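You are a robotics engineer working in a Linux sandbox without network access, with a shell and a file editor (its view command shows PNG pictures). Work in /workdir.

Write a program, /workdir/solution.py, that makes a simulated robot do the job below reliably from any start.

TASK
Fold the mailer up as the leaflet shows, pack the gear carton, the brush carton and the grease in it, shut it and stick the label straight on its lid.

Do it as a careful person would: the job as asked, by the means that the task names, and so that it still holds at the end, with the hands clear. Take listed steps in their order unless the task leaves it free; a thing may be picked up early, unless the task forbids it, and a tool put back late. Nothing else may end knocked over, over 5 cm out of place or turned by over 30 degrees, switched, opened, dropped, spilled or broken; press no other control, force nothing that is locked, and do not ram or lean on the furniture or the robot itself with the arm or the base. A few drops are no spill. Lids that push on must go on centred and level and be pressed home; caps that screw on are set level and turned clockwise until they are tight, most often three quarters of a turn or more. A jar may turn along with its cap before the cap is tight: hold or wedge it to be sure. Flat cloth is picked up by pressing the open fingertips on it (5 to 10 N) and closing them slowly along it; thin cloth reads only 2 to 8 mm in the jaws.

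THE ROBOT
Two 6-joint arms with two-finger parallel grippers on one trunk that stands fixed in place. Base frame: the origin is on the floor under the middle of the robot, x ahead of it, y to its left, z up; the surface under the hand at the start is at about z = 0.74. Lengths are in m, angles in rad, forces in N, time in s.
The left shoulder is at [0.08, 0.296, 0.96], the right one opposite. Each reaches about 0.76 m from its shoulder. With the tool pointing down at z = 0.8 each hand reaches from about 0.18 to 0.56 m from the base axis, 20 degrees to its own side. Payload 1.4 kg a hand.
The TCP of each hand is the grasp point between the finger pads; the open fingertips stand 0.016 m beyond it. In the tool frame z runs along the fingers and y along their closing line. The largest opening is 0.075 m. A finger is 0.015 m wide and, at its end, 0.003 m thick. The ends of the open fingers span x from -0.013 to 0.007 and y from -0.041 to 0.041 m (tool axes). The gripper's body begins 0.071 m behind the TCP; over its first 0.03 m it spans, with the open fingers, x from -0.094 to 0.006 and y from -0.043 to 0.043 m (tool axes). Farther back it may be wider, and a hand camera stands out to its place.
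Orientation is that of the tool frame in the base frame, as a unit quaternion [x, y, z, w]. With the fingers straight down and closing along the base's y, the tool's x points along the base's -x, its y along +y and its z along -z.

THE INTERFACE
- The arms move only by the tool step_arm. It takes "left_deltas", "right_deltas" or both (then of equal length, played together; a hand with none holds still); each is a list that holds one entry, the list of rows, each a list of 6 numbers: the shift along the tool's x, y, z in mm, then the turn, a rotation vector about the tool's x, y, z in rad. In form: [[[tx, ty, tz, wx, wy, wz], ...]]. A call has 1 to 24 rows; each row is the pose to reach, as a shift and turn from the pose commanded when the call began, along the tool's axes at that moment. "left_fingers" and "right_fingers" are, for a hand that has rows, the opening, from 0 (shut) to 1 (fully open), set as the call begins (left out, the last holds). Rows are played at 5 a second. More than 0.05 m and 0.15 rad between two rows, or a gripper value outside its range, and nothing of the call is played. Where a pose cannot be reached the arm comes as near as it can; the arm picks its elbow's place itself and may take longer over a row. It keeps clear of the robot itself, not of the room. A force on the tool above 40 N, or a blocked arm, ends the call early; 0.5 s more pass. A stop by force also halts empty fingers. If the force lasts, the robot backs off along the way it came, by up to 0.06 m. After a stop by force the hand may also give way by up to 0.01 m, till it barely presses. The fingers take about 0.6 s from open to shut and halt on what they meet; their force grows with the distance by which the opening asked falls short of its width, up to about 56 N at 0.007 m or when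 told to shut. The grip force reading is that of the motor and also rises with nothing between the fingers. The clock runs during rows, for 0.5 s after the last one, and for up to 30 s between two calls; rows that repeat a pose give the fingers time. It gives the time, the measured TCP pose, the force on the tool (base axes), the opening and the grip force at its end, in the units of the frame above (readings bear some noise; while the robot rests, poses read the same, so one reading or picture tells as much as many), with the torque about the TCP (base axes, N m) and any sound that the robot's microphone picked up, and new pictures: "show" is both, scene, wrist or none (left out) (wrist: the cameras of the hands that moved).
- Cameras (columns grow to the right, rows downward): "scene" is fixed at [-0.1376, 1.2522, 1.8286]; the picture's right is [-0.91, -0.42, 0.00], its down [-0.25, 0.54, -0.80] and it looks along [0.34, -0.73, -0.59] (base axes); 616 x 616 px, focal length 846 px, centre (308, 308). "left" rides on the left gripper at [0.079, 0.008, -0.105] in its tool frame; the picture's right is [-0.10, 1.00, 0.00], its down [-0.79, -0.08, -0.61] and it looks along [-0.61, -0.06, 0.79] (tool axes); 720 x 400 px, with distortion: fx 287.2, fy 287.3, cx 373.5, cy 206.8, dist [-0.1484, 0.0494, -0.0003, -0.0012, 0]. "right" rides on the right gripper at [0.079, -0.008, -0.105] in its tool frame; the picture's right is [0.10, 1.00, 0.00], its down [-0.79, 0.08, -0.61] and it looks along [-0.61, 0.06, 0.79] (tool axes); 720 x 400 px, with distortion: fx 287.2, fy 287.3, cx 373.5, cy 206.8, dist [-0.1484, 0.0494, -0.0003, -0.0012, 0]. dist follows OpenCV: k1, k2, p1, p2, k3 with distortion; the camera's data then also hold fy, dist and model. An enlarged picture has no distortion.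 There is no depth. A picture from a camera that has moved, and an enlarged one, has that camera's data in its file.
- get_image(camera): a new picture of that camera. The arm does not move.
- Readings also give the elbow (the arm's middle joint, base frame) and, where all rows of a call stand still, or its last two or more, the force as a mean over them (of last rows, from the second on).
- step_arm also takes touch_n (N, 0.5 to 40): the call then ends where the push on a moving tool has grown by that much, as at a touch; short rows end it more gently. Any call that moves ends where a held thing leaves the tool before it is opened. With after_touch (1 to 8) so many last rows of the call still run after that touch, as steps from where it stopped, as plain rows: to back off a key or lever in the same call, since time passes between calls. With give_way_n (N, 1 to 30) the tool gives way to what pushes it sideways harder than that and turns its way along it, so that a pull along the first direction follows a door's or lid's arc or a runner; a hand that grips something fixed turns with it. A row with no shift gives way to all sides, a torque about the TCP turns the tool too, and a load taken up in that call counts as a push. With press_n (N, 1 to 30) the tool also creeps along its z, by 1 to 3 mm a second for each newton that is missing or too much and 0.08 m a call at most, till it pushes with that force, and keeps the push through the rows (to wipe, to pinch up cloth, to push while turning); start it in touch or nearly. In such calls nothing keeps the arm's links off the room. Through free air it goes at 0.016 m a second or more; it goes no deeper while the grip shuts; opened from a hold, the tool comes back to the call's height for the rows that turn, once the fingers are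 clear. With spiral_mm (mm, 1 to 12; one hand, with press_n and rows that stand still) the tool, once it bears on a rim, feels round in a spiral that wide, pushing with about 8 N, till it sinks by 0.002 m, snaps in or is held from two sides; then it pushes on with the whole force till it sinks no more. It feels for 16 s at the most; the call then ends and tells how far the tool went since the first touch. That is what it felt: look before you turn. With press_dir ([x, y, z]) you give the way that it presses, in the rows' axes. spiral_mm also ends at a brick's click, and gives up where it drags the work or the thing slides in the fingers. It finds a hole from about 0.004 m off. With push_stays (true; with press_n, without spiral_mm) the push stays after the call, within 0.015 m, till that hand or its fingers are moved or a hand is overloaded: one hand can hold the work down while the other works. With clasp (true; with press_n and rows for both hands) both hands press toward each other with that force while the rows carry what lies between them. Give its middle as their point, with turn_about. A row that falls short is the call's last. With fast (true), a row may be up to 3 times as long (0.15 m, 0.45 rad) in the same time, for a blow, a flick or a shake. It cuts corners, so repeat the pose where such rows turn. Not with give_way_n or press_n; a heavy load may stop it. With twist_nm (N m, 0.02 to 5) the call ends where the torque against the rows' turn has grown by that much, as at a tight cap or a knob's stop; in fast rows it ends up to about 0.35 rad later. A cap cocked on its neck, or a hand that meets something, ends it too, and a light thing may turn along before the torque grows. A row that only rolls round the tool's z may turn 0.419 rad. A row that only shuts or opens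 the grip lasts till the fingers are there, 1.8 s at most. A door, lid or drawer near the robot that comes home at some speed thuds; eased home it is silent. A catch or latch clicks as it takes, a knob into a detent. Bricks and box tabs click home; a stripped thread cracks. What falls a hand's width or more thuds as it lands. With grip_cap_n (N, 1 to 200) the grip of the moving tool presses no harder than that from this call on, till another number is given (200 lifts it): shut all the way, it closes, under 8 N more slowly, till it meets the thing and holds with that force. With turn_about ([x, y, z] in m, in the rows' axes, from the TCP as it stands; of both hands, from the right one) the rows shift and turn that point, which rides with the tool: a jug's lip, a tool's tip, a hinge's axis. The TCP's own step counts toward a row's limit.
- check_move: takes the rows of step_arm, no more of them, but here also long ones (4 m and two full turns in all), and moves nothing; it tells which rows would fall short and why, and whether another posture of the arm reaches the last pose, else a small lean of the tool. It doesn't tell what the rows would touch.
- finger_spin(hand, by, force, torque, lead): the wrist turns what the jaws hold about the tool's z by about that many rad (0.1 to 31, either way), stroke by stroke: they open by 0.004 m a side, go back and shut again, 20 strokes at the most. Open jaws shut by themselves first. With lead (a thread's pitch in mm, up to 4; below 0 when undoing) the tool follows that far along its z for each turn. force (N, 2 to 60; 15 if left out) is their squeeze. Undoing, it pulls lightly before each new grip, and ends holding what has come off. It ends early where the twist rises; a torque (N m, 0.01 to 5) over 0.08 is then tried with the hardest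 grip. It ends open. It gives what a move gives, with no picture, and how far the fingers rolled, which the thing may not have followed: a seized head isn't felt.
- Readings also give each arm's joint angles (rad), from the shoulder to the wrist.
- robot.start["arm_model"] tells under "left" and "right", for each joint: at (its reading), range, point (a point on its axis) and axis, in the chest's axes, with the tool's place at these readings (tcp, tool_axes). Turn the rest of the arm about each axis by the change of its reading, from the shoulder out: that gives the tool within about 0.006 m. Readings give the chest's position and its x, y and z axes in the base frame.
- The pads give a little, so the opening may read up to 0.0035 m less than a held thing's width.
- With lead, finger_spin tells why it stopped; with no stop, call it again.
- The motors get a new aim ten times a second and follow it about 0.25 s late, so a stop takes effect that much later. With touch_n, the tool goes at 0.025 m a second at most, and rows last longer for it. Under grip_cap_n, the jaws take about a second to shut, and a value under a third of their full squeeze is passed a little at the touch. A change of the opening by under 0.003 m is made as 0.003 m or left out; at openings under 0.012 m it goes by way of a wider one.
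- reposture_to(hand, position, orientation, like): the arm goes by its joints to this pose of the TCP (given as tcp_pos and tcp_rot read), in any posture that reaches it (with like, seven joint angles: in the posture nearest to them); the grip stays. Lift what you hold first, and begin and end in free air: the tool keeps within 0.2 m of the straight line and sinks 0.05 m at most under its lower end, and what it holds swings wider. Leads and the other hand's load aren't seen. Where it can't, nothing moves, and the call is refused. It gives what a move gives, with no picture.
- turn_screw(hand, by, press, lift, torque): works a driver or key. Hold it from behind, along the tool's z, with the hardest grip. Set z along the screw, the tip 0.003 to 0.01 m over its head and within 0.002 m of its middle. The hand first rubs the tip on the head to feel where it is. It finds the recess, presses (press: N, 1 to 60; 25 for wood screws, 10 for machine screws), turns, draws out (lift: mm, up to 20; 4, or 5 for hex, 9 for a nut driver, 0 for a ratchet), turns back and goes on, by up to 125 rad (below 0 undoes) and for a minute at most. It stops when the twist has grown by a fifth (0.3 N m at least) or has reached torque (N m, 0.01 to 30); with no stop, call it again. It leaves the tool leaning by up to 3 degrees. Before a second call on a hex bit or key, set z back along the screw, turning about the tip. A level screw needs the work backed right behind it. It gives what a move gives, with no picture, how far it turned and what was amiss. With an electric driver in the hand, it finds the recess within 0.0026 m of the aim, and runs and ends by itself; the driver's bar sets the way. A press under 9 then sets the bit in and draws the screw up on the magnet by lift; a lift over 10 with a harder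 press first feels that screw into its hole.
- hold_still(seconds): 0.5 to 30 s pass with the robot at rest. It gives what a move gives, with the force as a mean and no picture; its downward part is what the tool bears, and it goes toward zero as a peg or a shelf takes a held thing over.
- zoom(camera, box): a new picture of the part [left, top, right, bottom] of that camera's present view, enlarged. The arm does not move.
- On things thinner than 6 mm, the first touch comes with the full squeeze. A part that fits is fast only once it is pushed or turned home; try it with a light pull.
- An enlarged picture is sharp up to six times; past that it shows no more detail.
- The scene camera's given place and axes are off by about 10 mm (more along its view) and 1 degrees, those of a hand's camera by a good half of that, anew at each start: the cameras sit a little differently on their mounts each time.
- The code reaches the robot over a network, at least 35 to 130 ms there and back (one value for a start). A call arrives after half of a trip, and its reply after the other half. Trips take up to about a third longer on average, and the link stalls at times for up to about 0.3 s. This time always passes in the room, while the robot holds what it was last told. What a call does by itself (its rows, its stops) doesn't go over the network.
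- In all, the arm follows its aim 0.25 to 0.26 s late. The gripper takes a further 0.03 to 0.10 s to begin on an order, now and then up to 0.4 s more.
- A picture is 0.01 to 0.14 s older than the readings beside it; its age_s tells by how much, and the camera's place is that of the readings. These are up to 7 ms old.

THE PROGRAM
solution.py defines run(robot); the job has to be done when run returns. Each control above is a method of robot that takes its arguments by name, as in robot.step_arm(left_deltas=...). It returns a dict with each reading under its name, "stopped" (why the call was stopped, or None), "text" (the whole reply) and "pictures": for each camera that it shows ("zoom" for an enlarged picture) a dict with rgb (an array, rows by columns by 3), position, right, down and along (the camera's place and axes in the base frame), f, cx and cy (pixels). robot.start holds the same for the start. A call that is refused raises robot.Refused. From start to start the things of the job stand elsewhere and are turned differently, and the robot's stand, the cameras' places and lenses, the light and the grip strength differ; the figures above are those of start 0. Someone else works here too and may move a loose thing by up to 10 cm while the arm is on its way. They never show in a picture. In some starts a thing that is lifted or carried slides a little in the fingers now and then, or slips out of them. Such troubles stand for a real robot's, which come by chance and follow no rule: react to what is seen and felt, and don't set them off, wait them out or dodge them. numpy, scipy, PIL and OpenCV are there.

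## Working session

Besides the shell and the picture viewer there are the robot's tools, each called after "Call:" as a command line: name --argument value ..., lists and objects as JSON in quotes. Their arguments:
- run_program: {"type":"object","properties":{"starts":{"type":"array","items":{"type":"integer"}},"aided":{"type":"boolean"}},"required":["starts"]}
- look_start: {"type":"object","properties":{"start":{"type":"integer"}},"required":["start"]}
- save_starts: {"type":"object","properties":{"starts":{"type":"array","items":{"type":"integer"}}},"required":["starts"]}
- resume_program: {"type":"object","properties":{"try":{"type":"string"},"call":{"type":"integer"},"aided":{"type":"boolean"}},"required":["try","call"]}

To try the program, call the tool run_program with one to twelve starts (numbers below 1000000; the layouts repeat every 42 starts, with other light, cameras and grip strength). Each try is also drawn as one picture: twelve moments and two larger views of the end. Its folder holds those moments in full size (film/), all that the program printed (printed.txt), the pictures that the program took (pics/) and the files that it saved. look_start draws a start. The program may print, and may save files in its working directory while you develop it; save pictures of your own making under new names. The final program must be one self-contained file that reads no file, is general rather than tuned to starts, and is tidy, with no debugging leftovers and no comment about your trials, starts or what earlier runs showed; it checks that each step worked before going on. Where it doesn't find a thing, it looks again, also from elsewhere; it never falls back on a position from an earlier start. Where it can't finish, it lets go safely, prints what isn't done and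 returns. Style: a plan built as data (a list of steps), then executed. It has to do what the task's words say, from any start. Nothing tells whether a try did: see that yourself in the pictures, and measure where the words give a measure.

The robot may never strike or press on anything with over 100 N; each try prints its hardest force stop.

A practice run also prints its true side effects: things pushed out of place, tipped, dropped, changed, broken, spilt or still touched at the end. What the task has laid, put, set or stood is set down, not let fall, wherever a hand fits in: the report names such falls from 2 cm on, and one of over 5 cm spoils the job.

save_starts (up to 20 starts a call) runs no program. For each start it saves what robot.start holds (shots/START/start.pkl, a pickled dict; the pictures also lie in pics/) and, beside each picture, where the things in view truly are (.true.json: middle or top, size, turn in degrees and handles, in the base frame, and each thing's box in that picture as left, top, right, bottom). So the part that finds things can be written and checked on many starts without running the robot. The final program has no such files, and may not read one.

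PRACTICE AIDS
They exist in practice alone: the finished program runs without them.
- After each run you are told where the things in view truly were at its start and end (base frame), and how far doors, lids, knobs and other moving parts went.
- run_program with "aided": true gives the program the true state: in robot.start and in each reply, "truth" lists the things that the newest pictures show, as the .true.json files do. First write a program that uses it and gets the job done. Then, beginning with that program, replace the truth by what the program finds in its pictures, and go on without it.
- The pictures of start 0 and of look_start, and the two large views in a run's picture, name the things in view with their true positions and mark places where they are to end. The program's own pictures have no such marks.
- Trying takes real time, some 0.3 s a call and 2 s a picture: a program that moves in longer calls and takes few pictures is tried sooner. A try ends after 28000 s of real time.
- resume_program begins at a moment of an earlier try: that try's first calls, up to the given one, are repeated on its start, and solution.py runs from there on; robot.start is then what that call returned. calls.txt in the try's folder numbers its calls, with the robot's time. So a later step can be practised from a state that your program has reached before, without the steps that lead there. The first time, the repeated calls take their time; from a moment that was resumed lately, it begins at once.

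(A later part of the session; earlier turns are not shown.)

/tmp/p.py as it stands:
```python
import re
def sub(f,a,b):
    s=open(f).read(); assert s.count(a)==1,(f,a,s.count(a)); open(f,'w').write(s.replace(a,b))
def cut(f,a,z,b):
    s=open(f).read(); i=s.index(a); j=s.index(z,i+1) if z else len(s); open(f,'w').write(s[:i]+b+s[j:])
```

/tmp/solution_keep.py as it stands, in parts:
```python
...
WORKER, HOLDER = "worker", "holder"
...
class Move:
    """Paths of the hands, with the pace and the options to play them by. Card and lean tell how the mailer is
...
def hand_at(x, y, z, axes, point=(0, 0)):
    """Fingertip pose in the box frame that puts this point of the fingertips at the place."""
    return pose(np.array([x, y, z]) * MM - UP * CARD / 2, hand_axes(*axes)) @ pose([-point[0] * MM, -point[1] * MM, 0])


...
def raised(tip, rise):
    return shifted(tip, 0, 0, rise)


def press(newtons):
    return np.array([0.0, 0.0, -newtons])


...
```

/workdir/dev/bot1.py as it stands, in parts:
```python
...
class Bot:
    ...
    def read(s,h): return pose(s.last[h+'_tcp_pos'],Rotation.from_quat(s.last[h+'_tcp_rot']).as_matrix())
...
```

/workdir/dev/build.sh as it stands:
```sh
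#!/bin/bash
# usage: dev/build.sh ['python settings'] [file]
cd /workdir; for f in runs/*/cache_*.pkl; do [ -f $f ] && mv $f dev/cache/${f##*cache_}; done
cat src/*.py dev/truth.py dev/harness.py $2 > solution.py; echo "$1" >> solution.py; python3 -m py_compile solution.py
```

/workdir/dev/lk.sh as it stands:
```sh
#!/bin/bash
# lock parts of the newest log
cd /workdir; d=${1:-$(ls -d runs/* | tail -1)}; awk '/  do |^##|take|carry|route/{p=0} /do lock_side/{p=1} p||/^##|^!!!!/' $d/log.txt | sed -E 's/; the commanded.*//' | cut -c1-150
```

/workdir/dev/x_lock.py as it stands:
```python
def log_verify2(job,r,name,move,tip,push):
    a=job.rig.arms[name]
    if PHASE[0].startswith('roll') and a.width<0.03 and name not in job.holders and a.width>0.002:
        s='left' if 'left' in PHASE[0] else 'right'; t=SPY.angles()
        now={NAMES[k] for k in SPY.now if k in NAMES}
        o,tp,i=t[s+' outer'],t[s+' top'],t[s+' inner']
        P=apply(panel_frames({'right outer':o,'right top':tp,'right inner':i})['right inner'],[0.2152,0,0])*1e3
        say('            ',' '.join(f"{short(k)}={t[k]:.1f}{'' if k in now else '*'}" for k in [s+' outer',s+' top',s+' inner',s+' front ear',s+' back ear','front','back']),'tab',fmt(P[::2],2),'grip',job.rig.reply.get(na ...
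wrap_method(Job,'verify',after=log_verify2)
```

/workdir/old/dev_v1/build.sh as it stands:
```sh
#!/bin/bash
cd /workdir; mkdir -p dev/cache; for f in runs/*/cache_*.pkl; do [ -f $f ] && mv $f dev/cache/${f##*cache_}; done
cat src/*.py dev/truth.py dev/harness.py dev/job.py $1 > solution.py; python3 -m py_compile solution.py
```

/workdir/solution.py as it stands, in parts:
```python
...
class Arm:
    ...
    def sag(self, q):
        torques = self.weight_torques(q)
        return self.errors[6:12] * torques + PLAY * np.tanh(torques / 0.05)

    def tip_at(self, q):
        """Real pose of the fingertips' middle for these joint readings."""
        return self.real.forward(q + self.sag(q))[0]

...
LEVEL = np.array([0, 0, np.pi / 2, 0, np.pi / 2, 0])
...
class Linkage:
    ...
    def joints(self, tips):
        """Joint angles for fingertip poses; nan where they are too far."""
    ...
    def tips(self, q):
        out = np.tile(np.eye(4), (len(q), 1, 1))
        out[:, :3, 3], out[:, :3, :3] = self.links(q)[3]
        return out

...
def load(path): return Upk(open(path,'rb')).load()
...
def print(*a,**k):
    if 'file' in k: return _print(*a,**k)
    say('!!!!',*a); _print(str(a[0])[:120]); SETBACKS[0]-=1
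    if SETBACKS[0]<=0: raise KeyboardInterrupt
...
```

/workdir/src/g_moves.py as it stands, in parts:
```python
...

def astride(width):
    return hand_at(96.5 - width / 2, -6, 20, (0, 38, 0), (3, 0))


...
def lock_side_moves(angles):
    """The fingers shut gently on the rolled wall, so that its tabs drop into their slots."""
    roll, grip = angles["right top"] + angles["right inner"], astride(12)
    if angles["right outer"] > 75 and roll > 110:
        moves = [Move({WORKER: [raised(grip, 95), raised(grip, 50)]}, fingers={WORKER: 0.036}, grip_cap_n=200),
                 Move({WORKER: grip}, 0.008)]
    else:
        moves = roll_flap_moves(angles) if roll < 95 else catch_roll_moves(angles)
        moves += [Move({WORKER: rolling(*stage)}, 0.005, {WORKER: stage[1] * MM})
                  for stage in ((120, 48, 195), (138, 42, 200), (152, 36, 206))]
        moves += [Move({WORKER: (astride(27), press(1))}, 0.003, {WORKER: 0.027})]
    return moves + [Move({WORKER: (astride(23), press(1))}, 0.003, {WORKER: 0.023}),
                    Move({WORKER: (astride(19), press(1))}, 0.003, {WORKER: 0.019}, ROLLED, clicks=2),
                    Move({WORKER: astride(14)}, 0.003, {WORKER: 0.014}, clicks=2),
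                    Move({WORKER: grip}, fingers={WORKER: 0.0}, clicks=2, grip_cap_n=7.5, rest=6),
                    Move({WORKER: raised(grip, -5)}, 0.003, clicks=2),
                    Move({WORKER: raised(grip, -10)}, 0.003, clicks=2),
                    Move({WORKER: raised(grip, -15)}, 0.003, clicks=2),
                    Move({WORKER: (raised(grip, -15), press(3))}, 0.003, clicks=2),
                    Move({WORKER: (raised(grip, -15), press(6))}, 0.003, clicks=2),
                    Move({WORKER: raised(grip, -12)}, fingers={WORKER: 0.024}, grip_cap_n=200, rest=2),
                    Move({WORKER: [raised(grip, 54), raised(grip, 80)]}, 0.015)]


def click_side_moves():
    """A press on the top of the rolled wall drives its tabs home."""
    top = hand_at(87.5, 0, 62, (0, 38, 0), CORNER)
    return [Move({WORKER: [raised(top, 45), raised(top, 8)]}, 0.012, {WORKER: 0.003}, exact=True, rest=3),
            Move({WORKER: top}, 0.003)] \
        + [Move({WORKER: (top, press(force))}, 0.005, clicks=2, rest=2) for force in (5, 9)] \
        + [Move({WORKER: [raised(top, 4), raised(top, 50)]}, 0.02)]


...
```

```bash
cd /workdir; dev/lk.sh | grep -v "w[345][0-9]\."
```

```text
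## roll and lock the left wall | call 305 t 667 pics 0 cpu 1 real 0
  do lock_side_moves  L-1 WallPinch try 0 328
     . 337 L [-82 -2 21] m[-1 -1 1] F[-0 -1 0] w26.7 li=59 box[-0.6 1.2 0.0]
             lo=90.3 lt=98.6 li=58.8 lfe=92.2 lbe=89.9 front=89.1 back=86.3 tab [64.51 4.22] grip 0.7
   !! 338 stopped in row 2 (left hand): the held thing left the tool
     . 340 L [-84 -4 21] m[-1 0 0] F[-0 -0 -1] w23.2 li=68 lfe=91 lt=94 box[-0.9 1.5 0.6]
             lo=89.1 lt=93.7 li=67.9 lfe=91.0 lbe=89.4 front=88.9 back=86.0 tab [68.45 3.87] grip 4.3
   !! 341 stopped in row 2 (left hand): the held thing left the tool
     . 343 L [-86 -3 23] m[-1 -1 -1] F[-0 -0 -1] w17.3 li=92 lt=77 box[-1.2 2.4 0.6]
             lo=89.7 lt=76.6 li=92.3 lfe=89.6 lbe=89.5 front=88.6 back=86.0* tab [75.61 3.74] grip 4.0
     . 344 L [-88 -1 23] m[-1 -3 -2] F[-0 -1 0] w14.9 li=99 lt=72 box[-1.2 2.4 0.6]
             lo=90.2 lt=72.4 li=98.9 lfe=90.0 lbe=89.7 front=88.6 back=86.0* tab [78.07 3.66] grip 8.9
     . 345 L [-88 -1 23] m[-2 -2 -1] F[-0 -0 0] w14.9  box[-1.2 2.4 0.6]
             lo=90.1 lt=72.4 li=99.1 lfe=90.0 lbe=89.7 front=88.6 back=86.0* tab [78.27 3.66] grip 8.3
     . 346 L [-89 -1 23] m[-2 -2 -6] F[0 1 -2] w14.6  box[-1.2 2.4 0.6]
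             lo=90.0 lt=72.4 li=99.4 lfe=90.0 lbe=89.6 front=88.5 back=86.0* tab [78.57 3.64] grip 7.3
     . 347 L [-89 -1 23] m[-2 -3 -12] F[1 2 -5] w14.6  box[-1.2 2.4 0.6]
             lo=90.0 lt=72.3 li=99.6 lfe=90.0 lbe=89.6 front=88.5 back=86.0* tab [78.68 3.64] grip 7.6
     . 348 L [-89 -1 23] m[-2 -3 -17] F[1 4 -7] w14.6  box[-1.2 2.4 0.6]
             lo=90.3 lt=71.7 li=100.2 lfe=90.0 lbe=89.8 front=88.5 back=86.0* tab [78.68 3.63] grip 7.0
     . 349 L [-89 -1 22] m[-2 -3 -16] F[1 3 -9] w14.6  box[-1.2 2.4 0.6]
             lo=90.3 lt=71.5 li=100.4 lfe=90.0 lbe=89.9 front=88.5 back=86.0* tab [78.69 3.65] grip 7.4
     . 350 L [-88 -0 21] m[-2 -4 -14] F[1 2 -12] w14.9 li=101 box[-1.0 2.4 0.5]
             lo=90.4 lt=71.3 li=100.7 lfe=90.0 lbe=90.0 front=88.5 back=85.6 tab [78.79 3.64] grip 9.0
     . 351 L [-88 -5 11] m[-3 1 -2] F[-1 0 -0] w24.0 lfe=89 li=91 lt=78 box[-1.0 2.4 0.5]
             lo=88.9 lt=77.7 li=90.6 lfe=89.4 lbe=89.4 front=88.5 back=85.6 tab [75.05 3.98] grip 0.7
     . 352 L [-90 -6 100] m[-1 2 2] F[-0 1 0] w24.0 li=56 lt=56 lo=52 box[-1.1 2.0 1.0]
             lo=51.9 lt=56.5 li=55.9 lfe=89.2 lbe=88.6 front=88.5 back=85.6* tab [71.93 67.62] grip 0.0
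   measure [355, 356, 357] [462 -20 19] moved[-0.6 0.5 0.7] 0.5s sc 310 ag 0.86 err[0.7 -1.6 -0.2] lfe=95(89) lo=52(52) lt=45(56) li=69(56)
  do lock_side_moves  L-1 WallPinch try 1 357
     . 360 L [-96 -5 39] m[0 1 1] F[0 0 -0] w74.0  box[-0.7 1.3 -0.0]
     . 361 L [-57 -4 51] m[1 1 0] F[1 0 0] w74.0 lo=90 back=84 box[-0.6 1.3 0.2]
     . 362 L [-70 -3 49] m[6 -1 1] F[1 -0 0] w60.2 lo=86 box[-0.3 1.5 -0.2]
     . 366 L [-83 -8 14] m[-0 4 7] F[-1 -0 2] w27.3 li=84 lt=78 box[-0.3 1.4 -0.2]
             lo=88.5 lt=78.1 li=83.5 lfe=89.4 lbe=89.3 front=88.5 back=84.8 tab [68.67 5.97] grip 0.1
     . 367 L [-86 -8 15] m[1 4 7] F[-1 -0 2] w21.6 li=87 lo=89 lt=81 box[-0.4 1.2 0.0]
             lo=88.9 lt=80.7 li=86.7 lfe=89.4 lbe=89.3 front=88.6 back=84.7 tab [74.10 3.84] grip 0.3
     . 368 L [-87 -9 15] m[-0 5 7] F[-1 -0 2] w18.6 li=93 lt=77 box[-0.4 1.2 0.0]
             lo=89.0 lt=76.6 li=93.4 lfe=89.4 lbe=89.4 front=88.6 back=84.7 tab [76.73 3.73] grip 0.4
     . 369 L [-89 -8 18] m[-1 4 4] F[-1 0 1] w15.1 li=107 lt=70 box[-0.4 1.2 0.0]
             lo=89.7 lt=69.8 li=106.7 lfe=89.5 lbe=89.5 front=88.6 back=84.7 tab [83.35 3.51] grip 0.0
     . 370 L [-91 -7 18] m[0 4 4] F[-0 0 1] w8.6 li=110 box[-0.3 1.4 -0.2]
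             lo=90.0 lt=70.4 li=109.7 lfe=89.6 lbe=89.6 front=88.6 back=84.6 tab [86.89 3.28] grip 32.4
     . 371 L [-91 -8 18] m[0 4 -1] F[0 2 -1] w8.6  box[-0.3 1.4 -0.2]
             lo=90.0 lt=70.4 li=109.7 lfe=89.6 lbe=89.6 front=88.6 back=84.6 tab [86.89 3.28] grip 32.5
     . 372 L [-91 -8 18] m[0 4 -6] F[1 3 -4] w8.6  box[-0.3 1.4 -0.2]
             lo=90.1 lt=70.4 li=109.7 lfe=89.6 lbe=89.6 front=88.5 back=84.6 tab [86.89 3.27] grip 32.8
     . 373 L [-90 -8 18] m[-0 4 -11] F[1 4 -6] w8.6  box[-0.3 1.4 -0.2]
             lo=90.2 lt=70.4 li=109.7 lfe=89.7 lbe=89.8 front=88.5 back=84.6 tab [86.88 3.26] grip 32.5
     . 374 L [-91 -7 18] m[0 4 -11] F[1 4 -10] w8.6  box[-0.2 1.6 -0.2]
             lo=90.3 lt=70.6 li=109.5 lfe=89.8 lbe=89.8 front=88.5 back=84.6 tab [86.87 3.23] grip 32.1
     . 375 L [-91 -7 18] m[0 4 -11] F[1 4 -13] w8.6  box[-0.2 1.6 -0.2]
             lo=90.3 lt=70.7 li=109.4 lfe=89.8 lbe=89.8 front=88.5 back=84.6 tab [86.86 3.21] grip 32.9
     . 376 L [-91 -6 11] m[0 2 -1] F[-0 1 -1] w23.8  box[-0.3 1.4 -0.2]
             lo=89.8 lt=69.5 li=109.2 lfe=89.5 lbe=89.5 front=88.5 back=84.6 tab [85.55 3.42] grip 0.0
     . 377 L [-91 -5 101] m[1 1 1] F[-0 0 0] w23.8  box[-0.3 1.5 -0.2]
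             lo=89.8 lt=69.5 li=109.1 lfe=89.5 lbe=89.5 front=88.5 back=84.6* tab [85.45 3.43] grip 0.1
   measure [379, 380, 381] [463 -20 19] moved[0.0 0.7 -0.1] 0.5s sc 255 ag 0.85 err[0.3 -0.8 0.1] lfe=95(90) lo=89(90) lt=72(70) li=88(109)
     . 383 L [-87 4 73] m[-0 1 0] F[-0 0 0] w4.1  box[-0.3 0.8 -0.1]
             lo=89.8 lt=69.6 li=108.5 lfe=89.5 lbe=89.5 front=88.6 back=84.6* tab [84.95 3.43] grip 0.0
     . 385 L [-87 3 65] m[-0 1 0] F[-0 1 -0] w4.1  box[-0.3 0.8 -0.1]
             lo=89.8 lt=69.7 li=108.3 lfe=89.5 lbe=89.5 front=88.6 back=84.6* tab [84.84 3.42] grip 0.0
     . 386 L [-87 3 65] m[-0 1 0] F[-0 -0 -5] w4.1 li=108 box[-0.6 0.4 0.2]
             lo=89.8 lt=69.9 li=108.1 lfe=89.5 lbe=89.5 front=88.5 back=84.6* tab [84.83 3.40] grip 0.0
     . 387 L [-87 4 65] m[-0 1 0] F[-0 -0 -9] w4.1  box[-0.6 0.4 0.2]
             lo=89.8 lt=70.0 li=107.9 lfe=89.5 lbe=89.5 front=88.5 back=84.6* tab [84.73 3.39] grip 0.2
     . 388 L [-88 5 115] m[1 0 1] F[0 -0 0] w4.1  box[-0.6 0.4 0.2]
             lo=89.7 lt=69.9 li=107.9 lfe=89.5 lbe=89.5 front=88.6 back=84.6* tab [84.64 3.42] grip 0.1
   measure [391, 392, 393] [463 -19 19] moved[-1.1 0.5 0.5] 0.9s sc 325 ag 0.83 err[-0.5 0.2 0.4] rw=7(1) lfe=95(90) lo=89(90) lt=75(70) li=90(108)
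  do lock_side_moves  L-1 WallPinch try 2 393
     . 398 L [-88 -7 18] m[3 3 4] F[0 -0 -0] w23.0  box[0.6 -0.2 -0.4]
             lo=89.7 lt=69.8 li=106.9 lfe=89.5 lbe=89.5 front=88.6 back=84.6 tab [83.55 3.49] grip 0.2
     . 399 L [-92 -7 16] m[5 4 6] F[0 -1 1] w18.9  box[0.5 -0.2 -0.4]
             lo=89.7 lt=69.7 li=107.0 lfe=89.5 lbe=89.5 front=88.6 back=84.6* tab [83.55 3.50] grip 0.1
     . 400 L [-89 -5 20] m[-1 1 2] F[-0 -0 1] w14.0  box[0.6 -0.2 -0.4]
             lo=89.7 lt=69.8 li=107.0 lfe=89.5 lbe=89.5 front=88.6 back=84.6 tab [83.65 3.49] grip 0.1
     . 401 L [-90 -5 20] m[-1 1 2] F[-1 -0 1] w8.9 li=106 lt=74 box[0.5 -0.2 -0.4]
             lo=89.8 lt=74.1 li=106.1 lfe=89.5 lbe=89.5 front=88.5 back=84.6* tab [86.87 2.89] grip 17.9
     . 402 L [-90 -5 20] m[-0 1 -3] F[0 1 -1] w8.9  box[0.5 -0.2 -0.4]
             lo=89.9 lt=74.1 li=106.1 lfe=89.5 lbe=89.5 front=88.5 back=84.6* tab [86.86 2.87] grip 18.3
     . 403 L [-90 -5 20] m[-0 2 -8] F[1 2 -4] w8.9  box[0.5 -0.2 -0.4]
             lo=89.9 lt=74.1 li=106.1 lfe=89.5 lbe=89.5 front=88.4 back=84.6* tab [86.86 2.87] grip 18.3
     . 404 L [-90 -5 20] m[-0 1 -13] F[1 4 -6] w8.9  box[0.5 -0.2 -0.4]
             lo=90.0 lt=74.2 li=106.1 lfe=89.6 lbe=89.6 front=88.4 back=84.6* tab [86.96 2.85] grip 18.1
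     . 405 L [-90 -5 20] m[-0 1 -13] F[1 4 -10] w8.9  box[0.5 -0.2 -0.4]
             lo=90.3 lt=74.4 li=105.8 lfe=89.8 lbe=89.8 front=88.4 back=84.6* tab [86.84 2.80] grip 18.2
     . 406 L [-90 -5 20] m[-0 1 -13] F[1 4 -13] w8.9  box[0.5 -0.2 -0.4]
             lo=90.3 lt=74.9 li=105.3 lfe=89.8 lbe=89.8 front=88.4 back=84.6* tab [86.82 2.74] grip 18.3
     . 407 L [-90 -5 11] m[-0 1 -1] F[-0 1 -1] w24.0 li=103 lt=76 box[0.6 -0.2 -0.4]
             lo=89.7 lt=76.1 li=103.0 lfe=89.5 lbe=89.5 front=88.4 back=84.5 tab [85.72 2.68] grip 0.1
     . 408 L [-91 -4 99] m[0 1 2] F[-0 -0 1] w24.0  box[0.5 -0.2 -0.4]
             lo=89.6 lt=76.5 li=102.6 lfe=89.5 lbe=89.5 front=88.5 back=84.5* tab [85.71 2.65] grip 0.0
   measure [410, 411, 412] [463 -20 19] moved[0.7 -1.0 -0.4] 0.6s sc 276 ag 0.86 err[0.2 -0.8 -0.0] lfe=95(90) lo=90(90) lt=70(77) li=87(102)
     . 414 L [-87 4 73] m[-0 1 1] F[-0 0 0] w4.1  box[-0.3 0.6 0.0]
             lo=89.6 lt=77.5 li=101.7 lfe=89.5 lbe=89.5 front=88.6 back=84.5* tab [85.78 2.53] grip 0.1
     . 418 L [-87 4 65] m[-0 1 1] F[-0 -0 0] w4.1  box[-0.3 0.6 0.0]
             lo=89.6 lt=77.5 li=101.6 lfe=89.5 lbe=89.5 front=88.6 back=84.5* tab [85.68 2.53] grip 0.0
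   >> 419 heard: click, click
     . 419 L [-87 4 64] m[-0 1 1] F[-0 -0 -5] w4.1 lt=80 li=99 box[-0.3 0.6 0.0]
             lo=89.6 lt=80.5 li=98.7 lfe=89.5 lbe=89.5 front=88.6 back=84.5* tab [85.71 2.18] grip 0.0
     . 420 L [-88 5 115] m[-0 -1 1] F[-0 -0 1] w4.1  box[-0.3 0.6 0.0]
             lo=89.6 lt=80.5 li=98.7 lfe=89.5 lbe=89.5 front=88.6 back=84.5* tab [85.71 2.18] grip 0.0
## roll and lock the right wall | call 420 t 871 pics 18 cpu 11 real 285
  do lock_side_moves  R+1 WallPinch try 0 453
     . 462 R [83 -7 17] m[0 4 5] F[0 -1 1] w26.2 ri=61 box[0.1 -0.5 -0.1]
             ro=89.6 rt=98.3 ri=61.1 rfe=90.7 rbe=89.5 front=89.5 back=88.2* tab [66.41 3.86] grip 1.8
     . 463 R [84 -7 17] m[1 4 5] F[1 -1 1] w24.0 rfe=90 ri=67 rt=94 box[0.1 -0.5 -0.1]
             ro=89.1 rt=94.1 ri=67.4 rfe=90.2 rbe=89.4 front=89.4 back=88.2* tab [68.36 3.86] grip 9.0
   !! 464 stopped in row 2 (right hand): the held thing left the tool
   >> 464 heard: click, click
     . 466 R [87 -9 18] m[-0 5 4] F[-0 1 -1] w18.9 ri=99 rt=80 box[0.6 -1.5 -0.8]
             ro=89.6 rt=80.4 ri=98.8 rfe=89.5 rbe=89.5 front=89.5 back=88.2* tab [85.71 2.19] grip 0.1
     . 467 R [89 -5 9] m[1 1 0] F[0 0 -0] w23.8  box[0.6 -1.5 -0.8]
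             ro=89.6 rt=80.4 ri=98.8 rfe=89.5 rbe=89.5 front=89.5 back=88.2* tab [85.71 2.19] grip 0.1
     . 468 R [90 -4 100] m[1 1 2] F[0 -0 1] w23.8  box[0.6 -1.5 -0.8]
             ro=89.6 rt=80.4 ri=98.8 rfe=89.5 rbe=89.5* front=89.5 back=88.2* tab [85.71 2.19] grip 0.0
## end call 469 t 975 pics 26 cpu 14 real 424
```

```bash
cd /workdir; cat > /tmp/e.py <<'EOF'
exec(open('/tmp/p.py').read())
f='src/g_moves.py'
cut(f,'''                    Move({WORKER: grip}, fingers={WORKER: 0.0}, clicks=2, grip_cap_n=7.5''','def click_side_moves','''                    Move({WORKER: (grip, press(2))}, fingers={WORKER: 0.0}, clicks=2, grip_cap_n=20, rest=4)] \\
        + [Move({WORKER: (astride(12, -roll), press(4))}, 0.004, clicks=2) for roll in (4, 8, 12, 16)] \\
        + [Move({WORKER: grip}, 0.01, {WORKER: 0.024}, grip_cap_n=200, rest=2),
           Move({WORKER: [raised(grip, 54), raised(grip, 80)]}, 0.015)]


''')
sub(f,'''def astride(width):
    return hand_at(96.5 - width / 2, -6, 20, (0, 38, 0), (3, 0))''','''def astride(width, roll=0):
    return hand_at(96.5 - width / 2, -6, 20, (0, 38, roll), (3, 0))''')
EOF
python3 /tmp/e.py; dev/build.sh "SETBACKS=[1]; REAL_LIMIT=300; STOP_AT='roll and lock the right'" dev/x_lock.py
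```

```text
(no output)
```

Call:
resume_program --try "077_start26" --call 305 --aided true

```text
start 26: the program ran to its end; ended at 731 s after 21 calls; force stops 0; side effects: sp box front is still touched; picture: runs/083_start26/film.png
truly, at the start (base frame, m): mailer middle [0.418, 0.045, 0.741], turned -93.0 degrees; gear carton middle [0.624, 0.252, 0.75], turned 67.0 degrees; mailer inside top [0.422, 0.045, 0.743], turned -93.0 degrees; brush carton middle [0.715, 0.164, 0.749], turned 35.0 degrees; grease middle [0.48, 0.373, 0.75], turned -124.0 degrees; label middle [0.507, -0.376, 0.815], turned -80.0 degrees; mailer left front ear middle [0.341, 0.164, 0.741], turned to -0.0 degrees (shut 90.0, open 0.0); mailer left outer wall middle [0.425, 0.168, 0.741], turned to -0.0 degrees (shut 90.0, open 0.0); mailer left wall top middle [0.427, 0.2, 0.741], turned to 0.0 degrees (shut 90.0, open 0.0); mailer left inner wall middle [0.429, 0.232, 0.741], turned to 0.0 degrees (shut 90.0, open 0.0); mailer front wall middle [0.333, 0.05, 0.741], turned to -0.0 degrees (shut 90.0, open 0.0); mailer right front ear middle [0.328, -0.065, 0.741], turned to -0.0 degrees (shut 90.0, open 0.0); mailer left back ear middle [0.509, 0.155, 0.741], turned to 0.0 degrees (shut 90.0, open 0.0); mailer right outer wall middle [0.412, -0.077, 0.741], turned to -0.0 degrees (shut 90.0, open 0.0); mailer right wall top middle [0.41, -0.109, 0.741], turned to 0.0 degrees (shut 90.0, open 0.0); mailer right inner wall middle [0.408, -0.141, 0.741], turned to 0.0 degrees (shut 90.0, open 0.0)
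truly, at the end (base frame, m): mailer middle [0.465, 0.018, 0.741], turned -95.0 degrees; gear carton middle [0.601, 0.306, 0.75], turned 112.0 degrees; mailer inside top [0.469, 0.018, 0.743], turned -95.0 degrees; brush carton middle [0.576, 0.431, 0.749], turned 73.0 degrees; grease middle [0.48, 0.373, 0.75], turned -124.0 degrees; label middle [0.507, -0.376, 0.815], turned -80.0 degrees; mailer right front ear middle [0.426, -0.068, 0.77], turned to 92.2 degrees (shut 90.0, open 0.0); mailer front wall middle [0.408, 0.023, 0.77], turned to 89.2 degrees (shut 90.0, open 0.0); mailer left lid wing middle [0.565, 0.113, 0.85], turned to 0.5 degrees (shut 90.0, open 0.0); mailer right outer wall middle [0.455, -0.104, 0.742], turned to 0.7 degrees (shut 90.0, open 0.0); mailer right back ear middle [0.499, -0.076, 0.776], turned to 87.6 degrees (shut 90.0, open 0.0); mailer left inner wall middle [0.478, 0.173, 0.811], turned to 1.4 degrees (shut 90.0, open 0.0); mailer right wall top middle [0.452, -0.136, 0.742], turned to -0.1 degrees (shut 90.0, open 0.0); mailer left wall top middle [0.476, 0.153, 0.787], turned to 1.4 degrees (shut 90.0, open 0.0); mailer back wall middle [0.53, 0.012, 0.769], turned to 71.9 degrees (shut 90.0, open 0.0); mailer right inner wall middle [0.449, -0.168, 0.743], turned to 0.2 degrees (shut 90.0, open 0.0)
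truly, parts that move: mailer left front ear turns from 90 (shut) to 0 (open) degrees: -0 at the start, -0 to 93.1 on the way, 93.1 at the end; mailer left outer wall turns from 90 (shut) to 0 (open) degrees: -0 at the start, -0 to 89.9 on the way, 47 at the end; mailer left wall top turns from 90 (shut) to 0 (open) degrees: 0 at the start, 0 to 6.3 on the way, 1.4 at the end; mailer left inner wall turns from 90 (shut) to 0 (open) degrees: 0 at the start, 0 to 5.4 on the way, 1.4 at the end; mailer front wall turns from 90 (shut) to 0 (open) degrees: -0 at the start, -0 to 90.5 on the way, 89.2 at the end; mailer right front ear turns from 90 (shut) to 0 (open) degrees: -0 at the start, -0 to 92.2 on the way, 92.2 at the end; mailer left back ear turns from 90 (shut) to 0 (open) degrees: 0 at the start, 0 to 89.5 on the way, 89.5 at the end; mailer right outer wall turns from 90 (shut) to 0 (open) degrees: -0 at the start, -0 to 0.9 on the way, 0.7 at the end
Setback at 'roll and lock the left wall': the left hand can't reach [0.6  0.17 0.86]
```

```bash
cd /workdir; dev/lk.sh | grep -v "w[345][0-9]\."
```

```text
## roll and lock the left wall | call 305 t 667 pics 0 cpu 1 real 0
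!!!! Setback at 'roll and lock the left wall': the left hand can't reach [0.6  0.17 0.86]
## end call 326 t 731 pics 6 cpu 20 real 102
```

```bash
cd /workdir; cat runs/083_start26/log.txt | cut -c1-170
```

```text
resumed /workdir/runs/082_start26/ck_305.pkl
## roll and lock the left wall | call 305 t 667 pics 0 cpu 1 real 0
   route 14.8s from [453 -19 20]
        roll and lock the left wall    L-1 WallPinch [453 21 -3] 16 ['L-1 WallPinch 4']
        roll and lock the right wall   R+1 WallPinch [493 81 20] 23 ['R+1 WallPinch 4']
        pack the three items           L-1 - [453 21 42] 23 ['R+1 WallPinch 4']
        turn in the lid's right wing   R+1 TuckPinch [413 1 5] 23 ['R+1 WallPinch 6']
        turn in the lid's left wing    L-1 TuckPinch [413 1 5] 23 
        lower the lid                  L-1 - [413 1 5] 23 
        tuck the flap in               L-1 Backstop [413 1 5] 23 
        press the lid home             L-1 - [413 1 5] 23 
        stick the label on             R+1 - [413 1 5] 23 
  carry to [453 21 -3] 305
     . 307 R [-9 -57 37] m[-1 2 -0] F[-0 0 -0] w2.7 rfe=92 front=90 rbe=88 back=71 lfe=93 box[-33.6 15.0 -23.0]
     . 308 R [54 -55 36] m[-2 2 1] F[-0 0 -8] w2.7  box[3.2 3.0 -0.5]
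   measure [310, 311, 312] [455 18 -4] moved[3.2 2.3 -0.7] 0.6s sc 233 ag 0.80 err[-0.1 -0.7 -0.0] lfe=98(93)
  do raise_side_moves  L-1 WallPinch try 0 312
     . 314 L [-234 -27 57] m[0 1 0] F[0 -0 0] w0.0  box[-0.0 0.8 0.1]
     . 315 R [49 -38 81] m[0 1 1] F[0 -0 1] w2.7 front=79 box[-3.9 5.4 0.6] tilt 23
     . 316 L [-200 -27 5] m[2 1 2] F[1 0 -0] w0.0  box[-3.3 5.6 0.5] tilt 23
     . 317 R [50 -49 40] m[-1 -6 -1] F[-1 -0 -1] w2.7 li=4 front=88 lt=5 lo=8 box[0.5 9.4 -1.6] tilt 1
     . 317 L [-203 -14 12] m[-1 4 -1] F[1 1 -0] w0.0  box[0.5 9.4 -1.6] tilt 1
     . 318 R [52 -51 36] m[-2 -4 1] F[0 -1 -7] w2.7  box[2.5 8.6 -1.6]
     . 319 L [-87 -10 98] m[-0 0 0] F[1 -0 0] w0.0 lo=90 lbe=89 box[2.5 8.6 -1.6]
     . 321 L [-202 -9 113] m[0 -1 -0] F[-0 -0 -0] w0.0 li=1 lt=1 lo=47 box[2.5 8.6 -1.6]
   measure [323, 324, 325] [463 14 -5] moved[3.1 7.6 -1.3] 0.8s sc 306 ag 0.85 err[0.6 -1.0 0.3] lo=48(47)
  do square_back_moves  L-1 WallPinch try 0 325
   reach left -1.0 [-0.02 1.28 0.49 1.07 0.70 0.07] near [-0.04 1.13 0.75 0.98 0.70 0.03] ideal [-0.01 1.19 0.67 0.93 0.70 0.09] err [-0.00 0.00 -0.00 -0.05 -0.01 0.02]
!!!! Setback at 'roll and lock the left wall': the left hand can't reach [0.6  0.17 0.86]
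## end call 326 t 731 pics 6 cpu 20 real 102
```

```bash
cd /workdir; echo "Foreman.margin=lambda s:1" >> dev/x_lock.py; dev/build.sh "SETBACKS=[1]; REAL_LIMIT=300; STOP_AT='roll and lock the right'" dev/x_lock.py; rm runs/083*/ck_*; cat dev/lib.py | head; cat > /tmp/t.py <<'EOF'
import glob
src=open('/workdir/solution.py').read(); exec(src)
for f in sorted(glob.glob('/workdir/runs/077_start*')):
    c=sorted(glob.glob(f+'/ck_*.pkl'))
    if not c: continue
    job=load(c[0])[0]
    for h,a in job.rig.arms.items():
        qs=LEVEL+np.array([[0,-0.6,0.2,0.5,-1.0*0,0]])
        q=np.array([0,1.0,0.9,0.9,1.57,0]); 
        tip=a.tip_at(q); qi=a.linkage.joints(tip[None])[0]
        t2=a.linkage.tips((q+a.errors[:6]+a.sag(q))[None])[0]
        print(f[-7:],h,(a.errors[12:15]*1e3).round(1),((tip-t2)[:3,3]*1e3).round(1))
EOF
cd /tmp; sed -i 's/    print(f/    _print(f/' t.py; python3 t.py
```

```text
import os; os.environ['OMP_NUM_THREADS']='1'; os.environ['OPENBLAS_NUM_THREADS']='1'
import json,pickle,glob,sys
sys.path.insert(0,'/workdir/dev')
from mont import mont
for f in sorted(glob.glob('/workdir/src/*.py')): exec(compile(open(f).read(),f,'exec'))
exec(open('/workdir/dev/truth.py').read())
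start13 left [ 8.7 -0.9 -2.5] [ 6.5 -4.3  3.9]
start13 right [-8.2  3.9 -1.3] [-8.6  3.4  5.7]
start14 left [ 2.4 -0.1 -3.2] [0.8 2.6 7.9]
start14 right [-9.9 -0.9 -1.3] [-11.6  -1.5   5.6]
start15 left [-2.3  1.  -2.2] [-5.7  2.4  0. ]
start15 right [-1.8  3.7 -1.4] [-3.8  3.   3.5]
start17 left [ 6.6 -0.5 -3.2] [4.5 2.7 5.3]
start17 right [13.6  0.4 -3.6] [12.3 -2.   5.7]
start21 left [ 8.3 -0.3 -3.3] [5.8 0.6 6. ]
start21 right [-16.5   5.9   1.5] [-20.2   4.5   7.5]
start26 left [-8.4 -4.6 -2.1] [-12.5  -3.8   4.3]
start26 right [21.   5.5 -6.8] [17.   4.1  3.7]
start29 left [11.3 -0.1 -6.1] [ 9.9 -0.8  6.9]
start29 right [-6.2  0.1 -1.9] [-7.4 -2.   9.5]
start32 left [ 6.3 -0.7 -2.2] [5.1 0.4 9.3]
start32 right [-4.5  0.9 -1.4] [-6.4  3.4  5.9]
start34 left [12.9 -3.5 -4.6] [ 7.4 -2.9  1.1]
start34 right [ 1.3  5.3 -1. ] [1.2 3.5 5.4]
start38 left [ 6.7 -6.6 -2.7] [ 1.8 -6.4  2.8]
start38 right [-20.8   3.9   0.1] [-25.1   3.6   4.5]
_start7 left [ 1.7  1.6 -0.8] [2.2 3.6 8.9]
_start7 right [ 8.   0.4 -5.8] [ 4.9 -1.2  1. ]
```

Call:
resume_program --try "077_start26" --call 305 --aided true

```text
start 26: the program ran to its end; ended at 752 s after 46 calls; force stops 0; side effects: sp box front is still touched; picture: runs/084_start26/film.png
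truly, at the start (base frame, m): mailer middle [0.418, 0.045, 0.741], turned -93.0 degrees; gear carton middle [0.624, 0.252, 0.75], turned 67.0 degrees; mailer inside top [0.422, 0.045, 0.743], turned -93.0 degrees; brush carton middle [0.715, 0.164, 0.749], turned 35.0 degrees; grease middle [0.48, 0.373, 0.75], turned -124.0 degrees; label middle [0.507, -0.376, 0.815], turned -80.0 degrees; mailer left front ear middle [0.341, 0.164, 0.741], turned to -0.0 degrees (shut 90.0, open 0.0); mailer left outer wall middle [0.425, 0.168, 0.741], turned to -0.0 degrees (shut 90.0, open 0.0); mailer left wall top middle [0.427, 0.2, 0.741], turned to 0.0 degrees (shut 90.0, open 0.0); mailer left inner wall middle [0.429, 0.232, 0.741], turned to 0.0 degrees (shut 90.0, open 0.0); mailer front wall middle [0.333, 0.05, 0.741], turned to -0.0 degrees (shut 90.0, open 0.0); mailer right front ear middle [0.328, -0.065, 0.741], turned to -0.0 degrees (shut 90.0, open 0.0); mailer left back ear middle [0.509, 0.155, 0.741], turned to 0.0 degrees (shut 90.0, open 0.0); mailer right outer wall middle [0.412, -0.077, 0.741], turned to -0.0 degrees (shut 90.0, open 0.0); mailer right wall top middle [0.41, -0.109, 0.741], turned to 0.0 degrees (shut 90.0, open 0.0); mailer right inner wall middle [0.408, -0.141, 0.741], turned to 0.0 degrees (shut 90.0, open 0.0)
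truly, at the end (base frame, m): mailer middle [0.464, -0.014, 0.742], turned -70.0 degrees; gear carton middle [0.601, 0.306, 0.75], turned 112.0 degrees; mailer inside top [0.468, -0.012, 0.743], turned -70.0 degrees; brush carton middle [0.576, 0.431, 0.749], turned 73.0 degrees; grease middle [0.48, 0.373, 0.75], turned -124.0 degrees; label middle [0.507, -0.376, 0.815], turned -80.0 degrees; mailer right front ear middle [0.464, -0.108, 0.77], turned to 92.2 degrees (shut 90.0, open 0.0); mailer front wall middle [0.41, -0.033, 0.77], turned to 88.6 degrees (shut 90.0, open 0.0); mailer right back ear middle [0.525, -0.088, 0.77], turned to 87.5 degrees (shut 90.0, open 0.0); mailer right outer wall middle [0.505, -0.129, 0.742], turned to 0.8 degrees (shut 90.0, open 0.0); mailer tuck flap middle [0.521, 0.007, 0.935], turned to 0.0 degrees (shut 90.0, open 0.0); mailer left lid wing middle [0.485, 0.103, 0.855], turned to 1.4 degrees (shut 90.0, open 0.0); mailer right wall top middle [0.516, -0.159, 0.742], turned to -0.1 degrees (shut 90.0, open 0.0); mailer lid middle [0.52, 0.006, 0.855], turned to 1.0 degrees (shut 90.0, open 0.0); mailer back wall middle [0.518, 0.006, 0.771], turned to 87.9 degrees (shut 90.0, open 0.0); mailer right lid wing middle [0.555, -0.091, 0.855], turned to 0.6 degrees (shut 90.0, open 0.0)
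truly, parts that move: mailer left front ear turns from 90 (shut) to 0 (open) degrees: -0 at the start, -0 to 93.1 on the way, 89.5 at the end; mailer left outer wall turns from 90 (shut) to 0 (open) degrees: -0 at the start, -0 to 90.5 on the way, 89.6 at the end; mailer left wall top turns from 90 (shut) to 0 (open) degrees: 0 at the start, 0 to 99.1 on the way, 80.6 at the end; mailer left inner wall turns from 90 (shut) to 0 (open) degrees: 0 at the start, 0 to 98.6 on the way, 98.6 at the end; mailer front wall turns from 90 (shut) to 0 (open) degrees: -0 at the start, -0 to 91.7 on the way, 88.6 at the end; mailer right front ear turns from 90 (shut) to 0 (open) degrees: -0 at the start, -0 to 92.2 on the way, 92.2 at the end; mailer left back ear turns from 90 (shut) to 0 (open) degrees: 0 at the start, 0 to 91.2 on the way, 89.5 at the end; mailer right outer wall turns from 90 (shut) to 0 (open) degrees: -0 at the start, -0 to 0.9 on the way, 0.8 at the end
```

```bash
cd /workdir; dev/lk.sh | grep -v "w[345][0-9]\."
```

```text
## roll and lock the left wall | call 305 t 667 pics 0 cpu 1 real 0
  do lock_side_moves  L-1 WallPinch try 0 328
     . 337 L [-82 -2 21] m[-1 -1 1] F[-0 -1 -0] w27.0 li=58 box[-0.6 1.2 -0.1]
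             lo=90.4 lt=98.7 li=58.1 lfe=92.3 lbe=90.0 front=89.3 back=86.1 tab [63.95 4.38] grip 0.7
   !! 338 stopped in row 2 (left hand): the held thing left the tool
     . 340 L [-85 -4 22] m[-0 0 0] F[0 0 -1] w23.0 li=80 lfe=89 lt=83 lbe=89 box[-1.0 1.7 0.2]
             lo=88.7 lt=83.2 li=80.1 lfe=89.4 lbe=89.3 front=89.0 back=85.7 tab [70.14 4.74] grip 1.3
     . 341 L [-86 -3 22] m[-1 -1 -0] F[-0 -0 -1] w19.7 li=84 box[-1.0 1.7 0.2]
             lo=89.6 lt=81.7 li=84.5 lfe=90.0 lbe=89.5 front=89.0 back=85.7 tab [72.88 3.77] grip 3.3
   !! 342 stopped in row 2 (left hand): the held thing left the tool
   >> 342 heard: click, click
     . 344 L [-91 -4 21] m[1 1 1] F[-0 -0 0] w14.0 li=99 lt=80 box[-3.4 2.4 1.5]
             lo=89.6 lt=80.5 li=98.6 lfe=89.5 lbe=89.5 front=88.6 back=85.7* tab [85.61 2.18] grip 0.1
     . 345 L [-92 -4 21] m[2 0 1] F[-0 -0 1] w24.0  box[-3.4 2.4 1.5]
             lo=89.6 lt=80.6 li=98.6 lfe=89.5 lbe=89.5 front=88.6 back=85.7* tab [85.71 2.17] grip 0.1
     . 346 L [-92 -2 101] m[1 -2 1] F[0 -0 0] w24.0  box[-3.4 2.4 1.5]
             lo=89.6 lt=80.6 li=98.6 lfe=89.5 lbe=89.5 front=88.6 back=85.7* tab [85.71 2.17] grip 0.0
   measure [349, 350, 351] [461 -18 20] moved[-3.2 0.4 1.6] 0.7s sc 292 ag 0.86 err[0.1 -1.7 -0.1] lfe=95(90) lo=90(90) lt=78(81) li=94(99)
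## roll and lock the right wall | call 351 t 752 pics 9 cpu 5 real 122
## end call 351 t 752 pics 9 cpu 5 real 122
```

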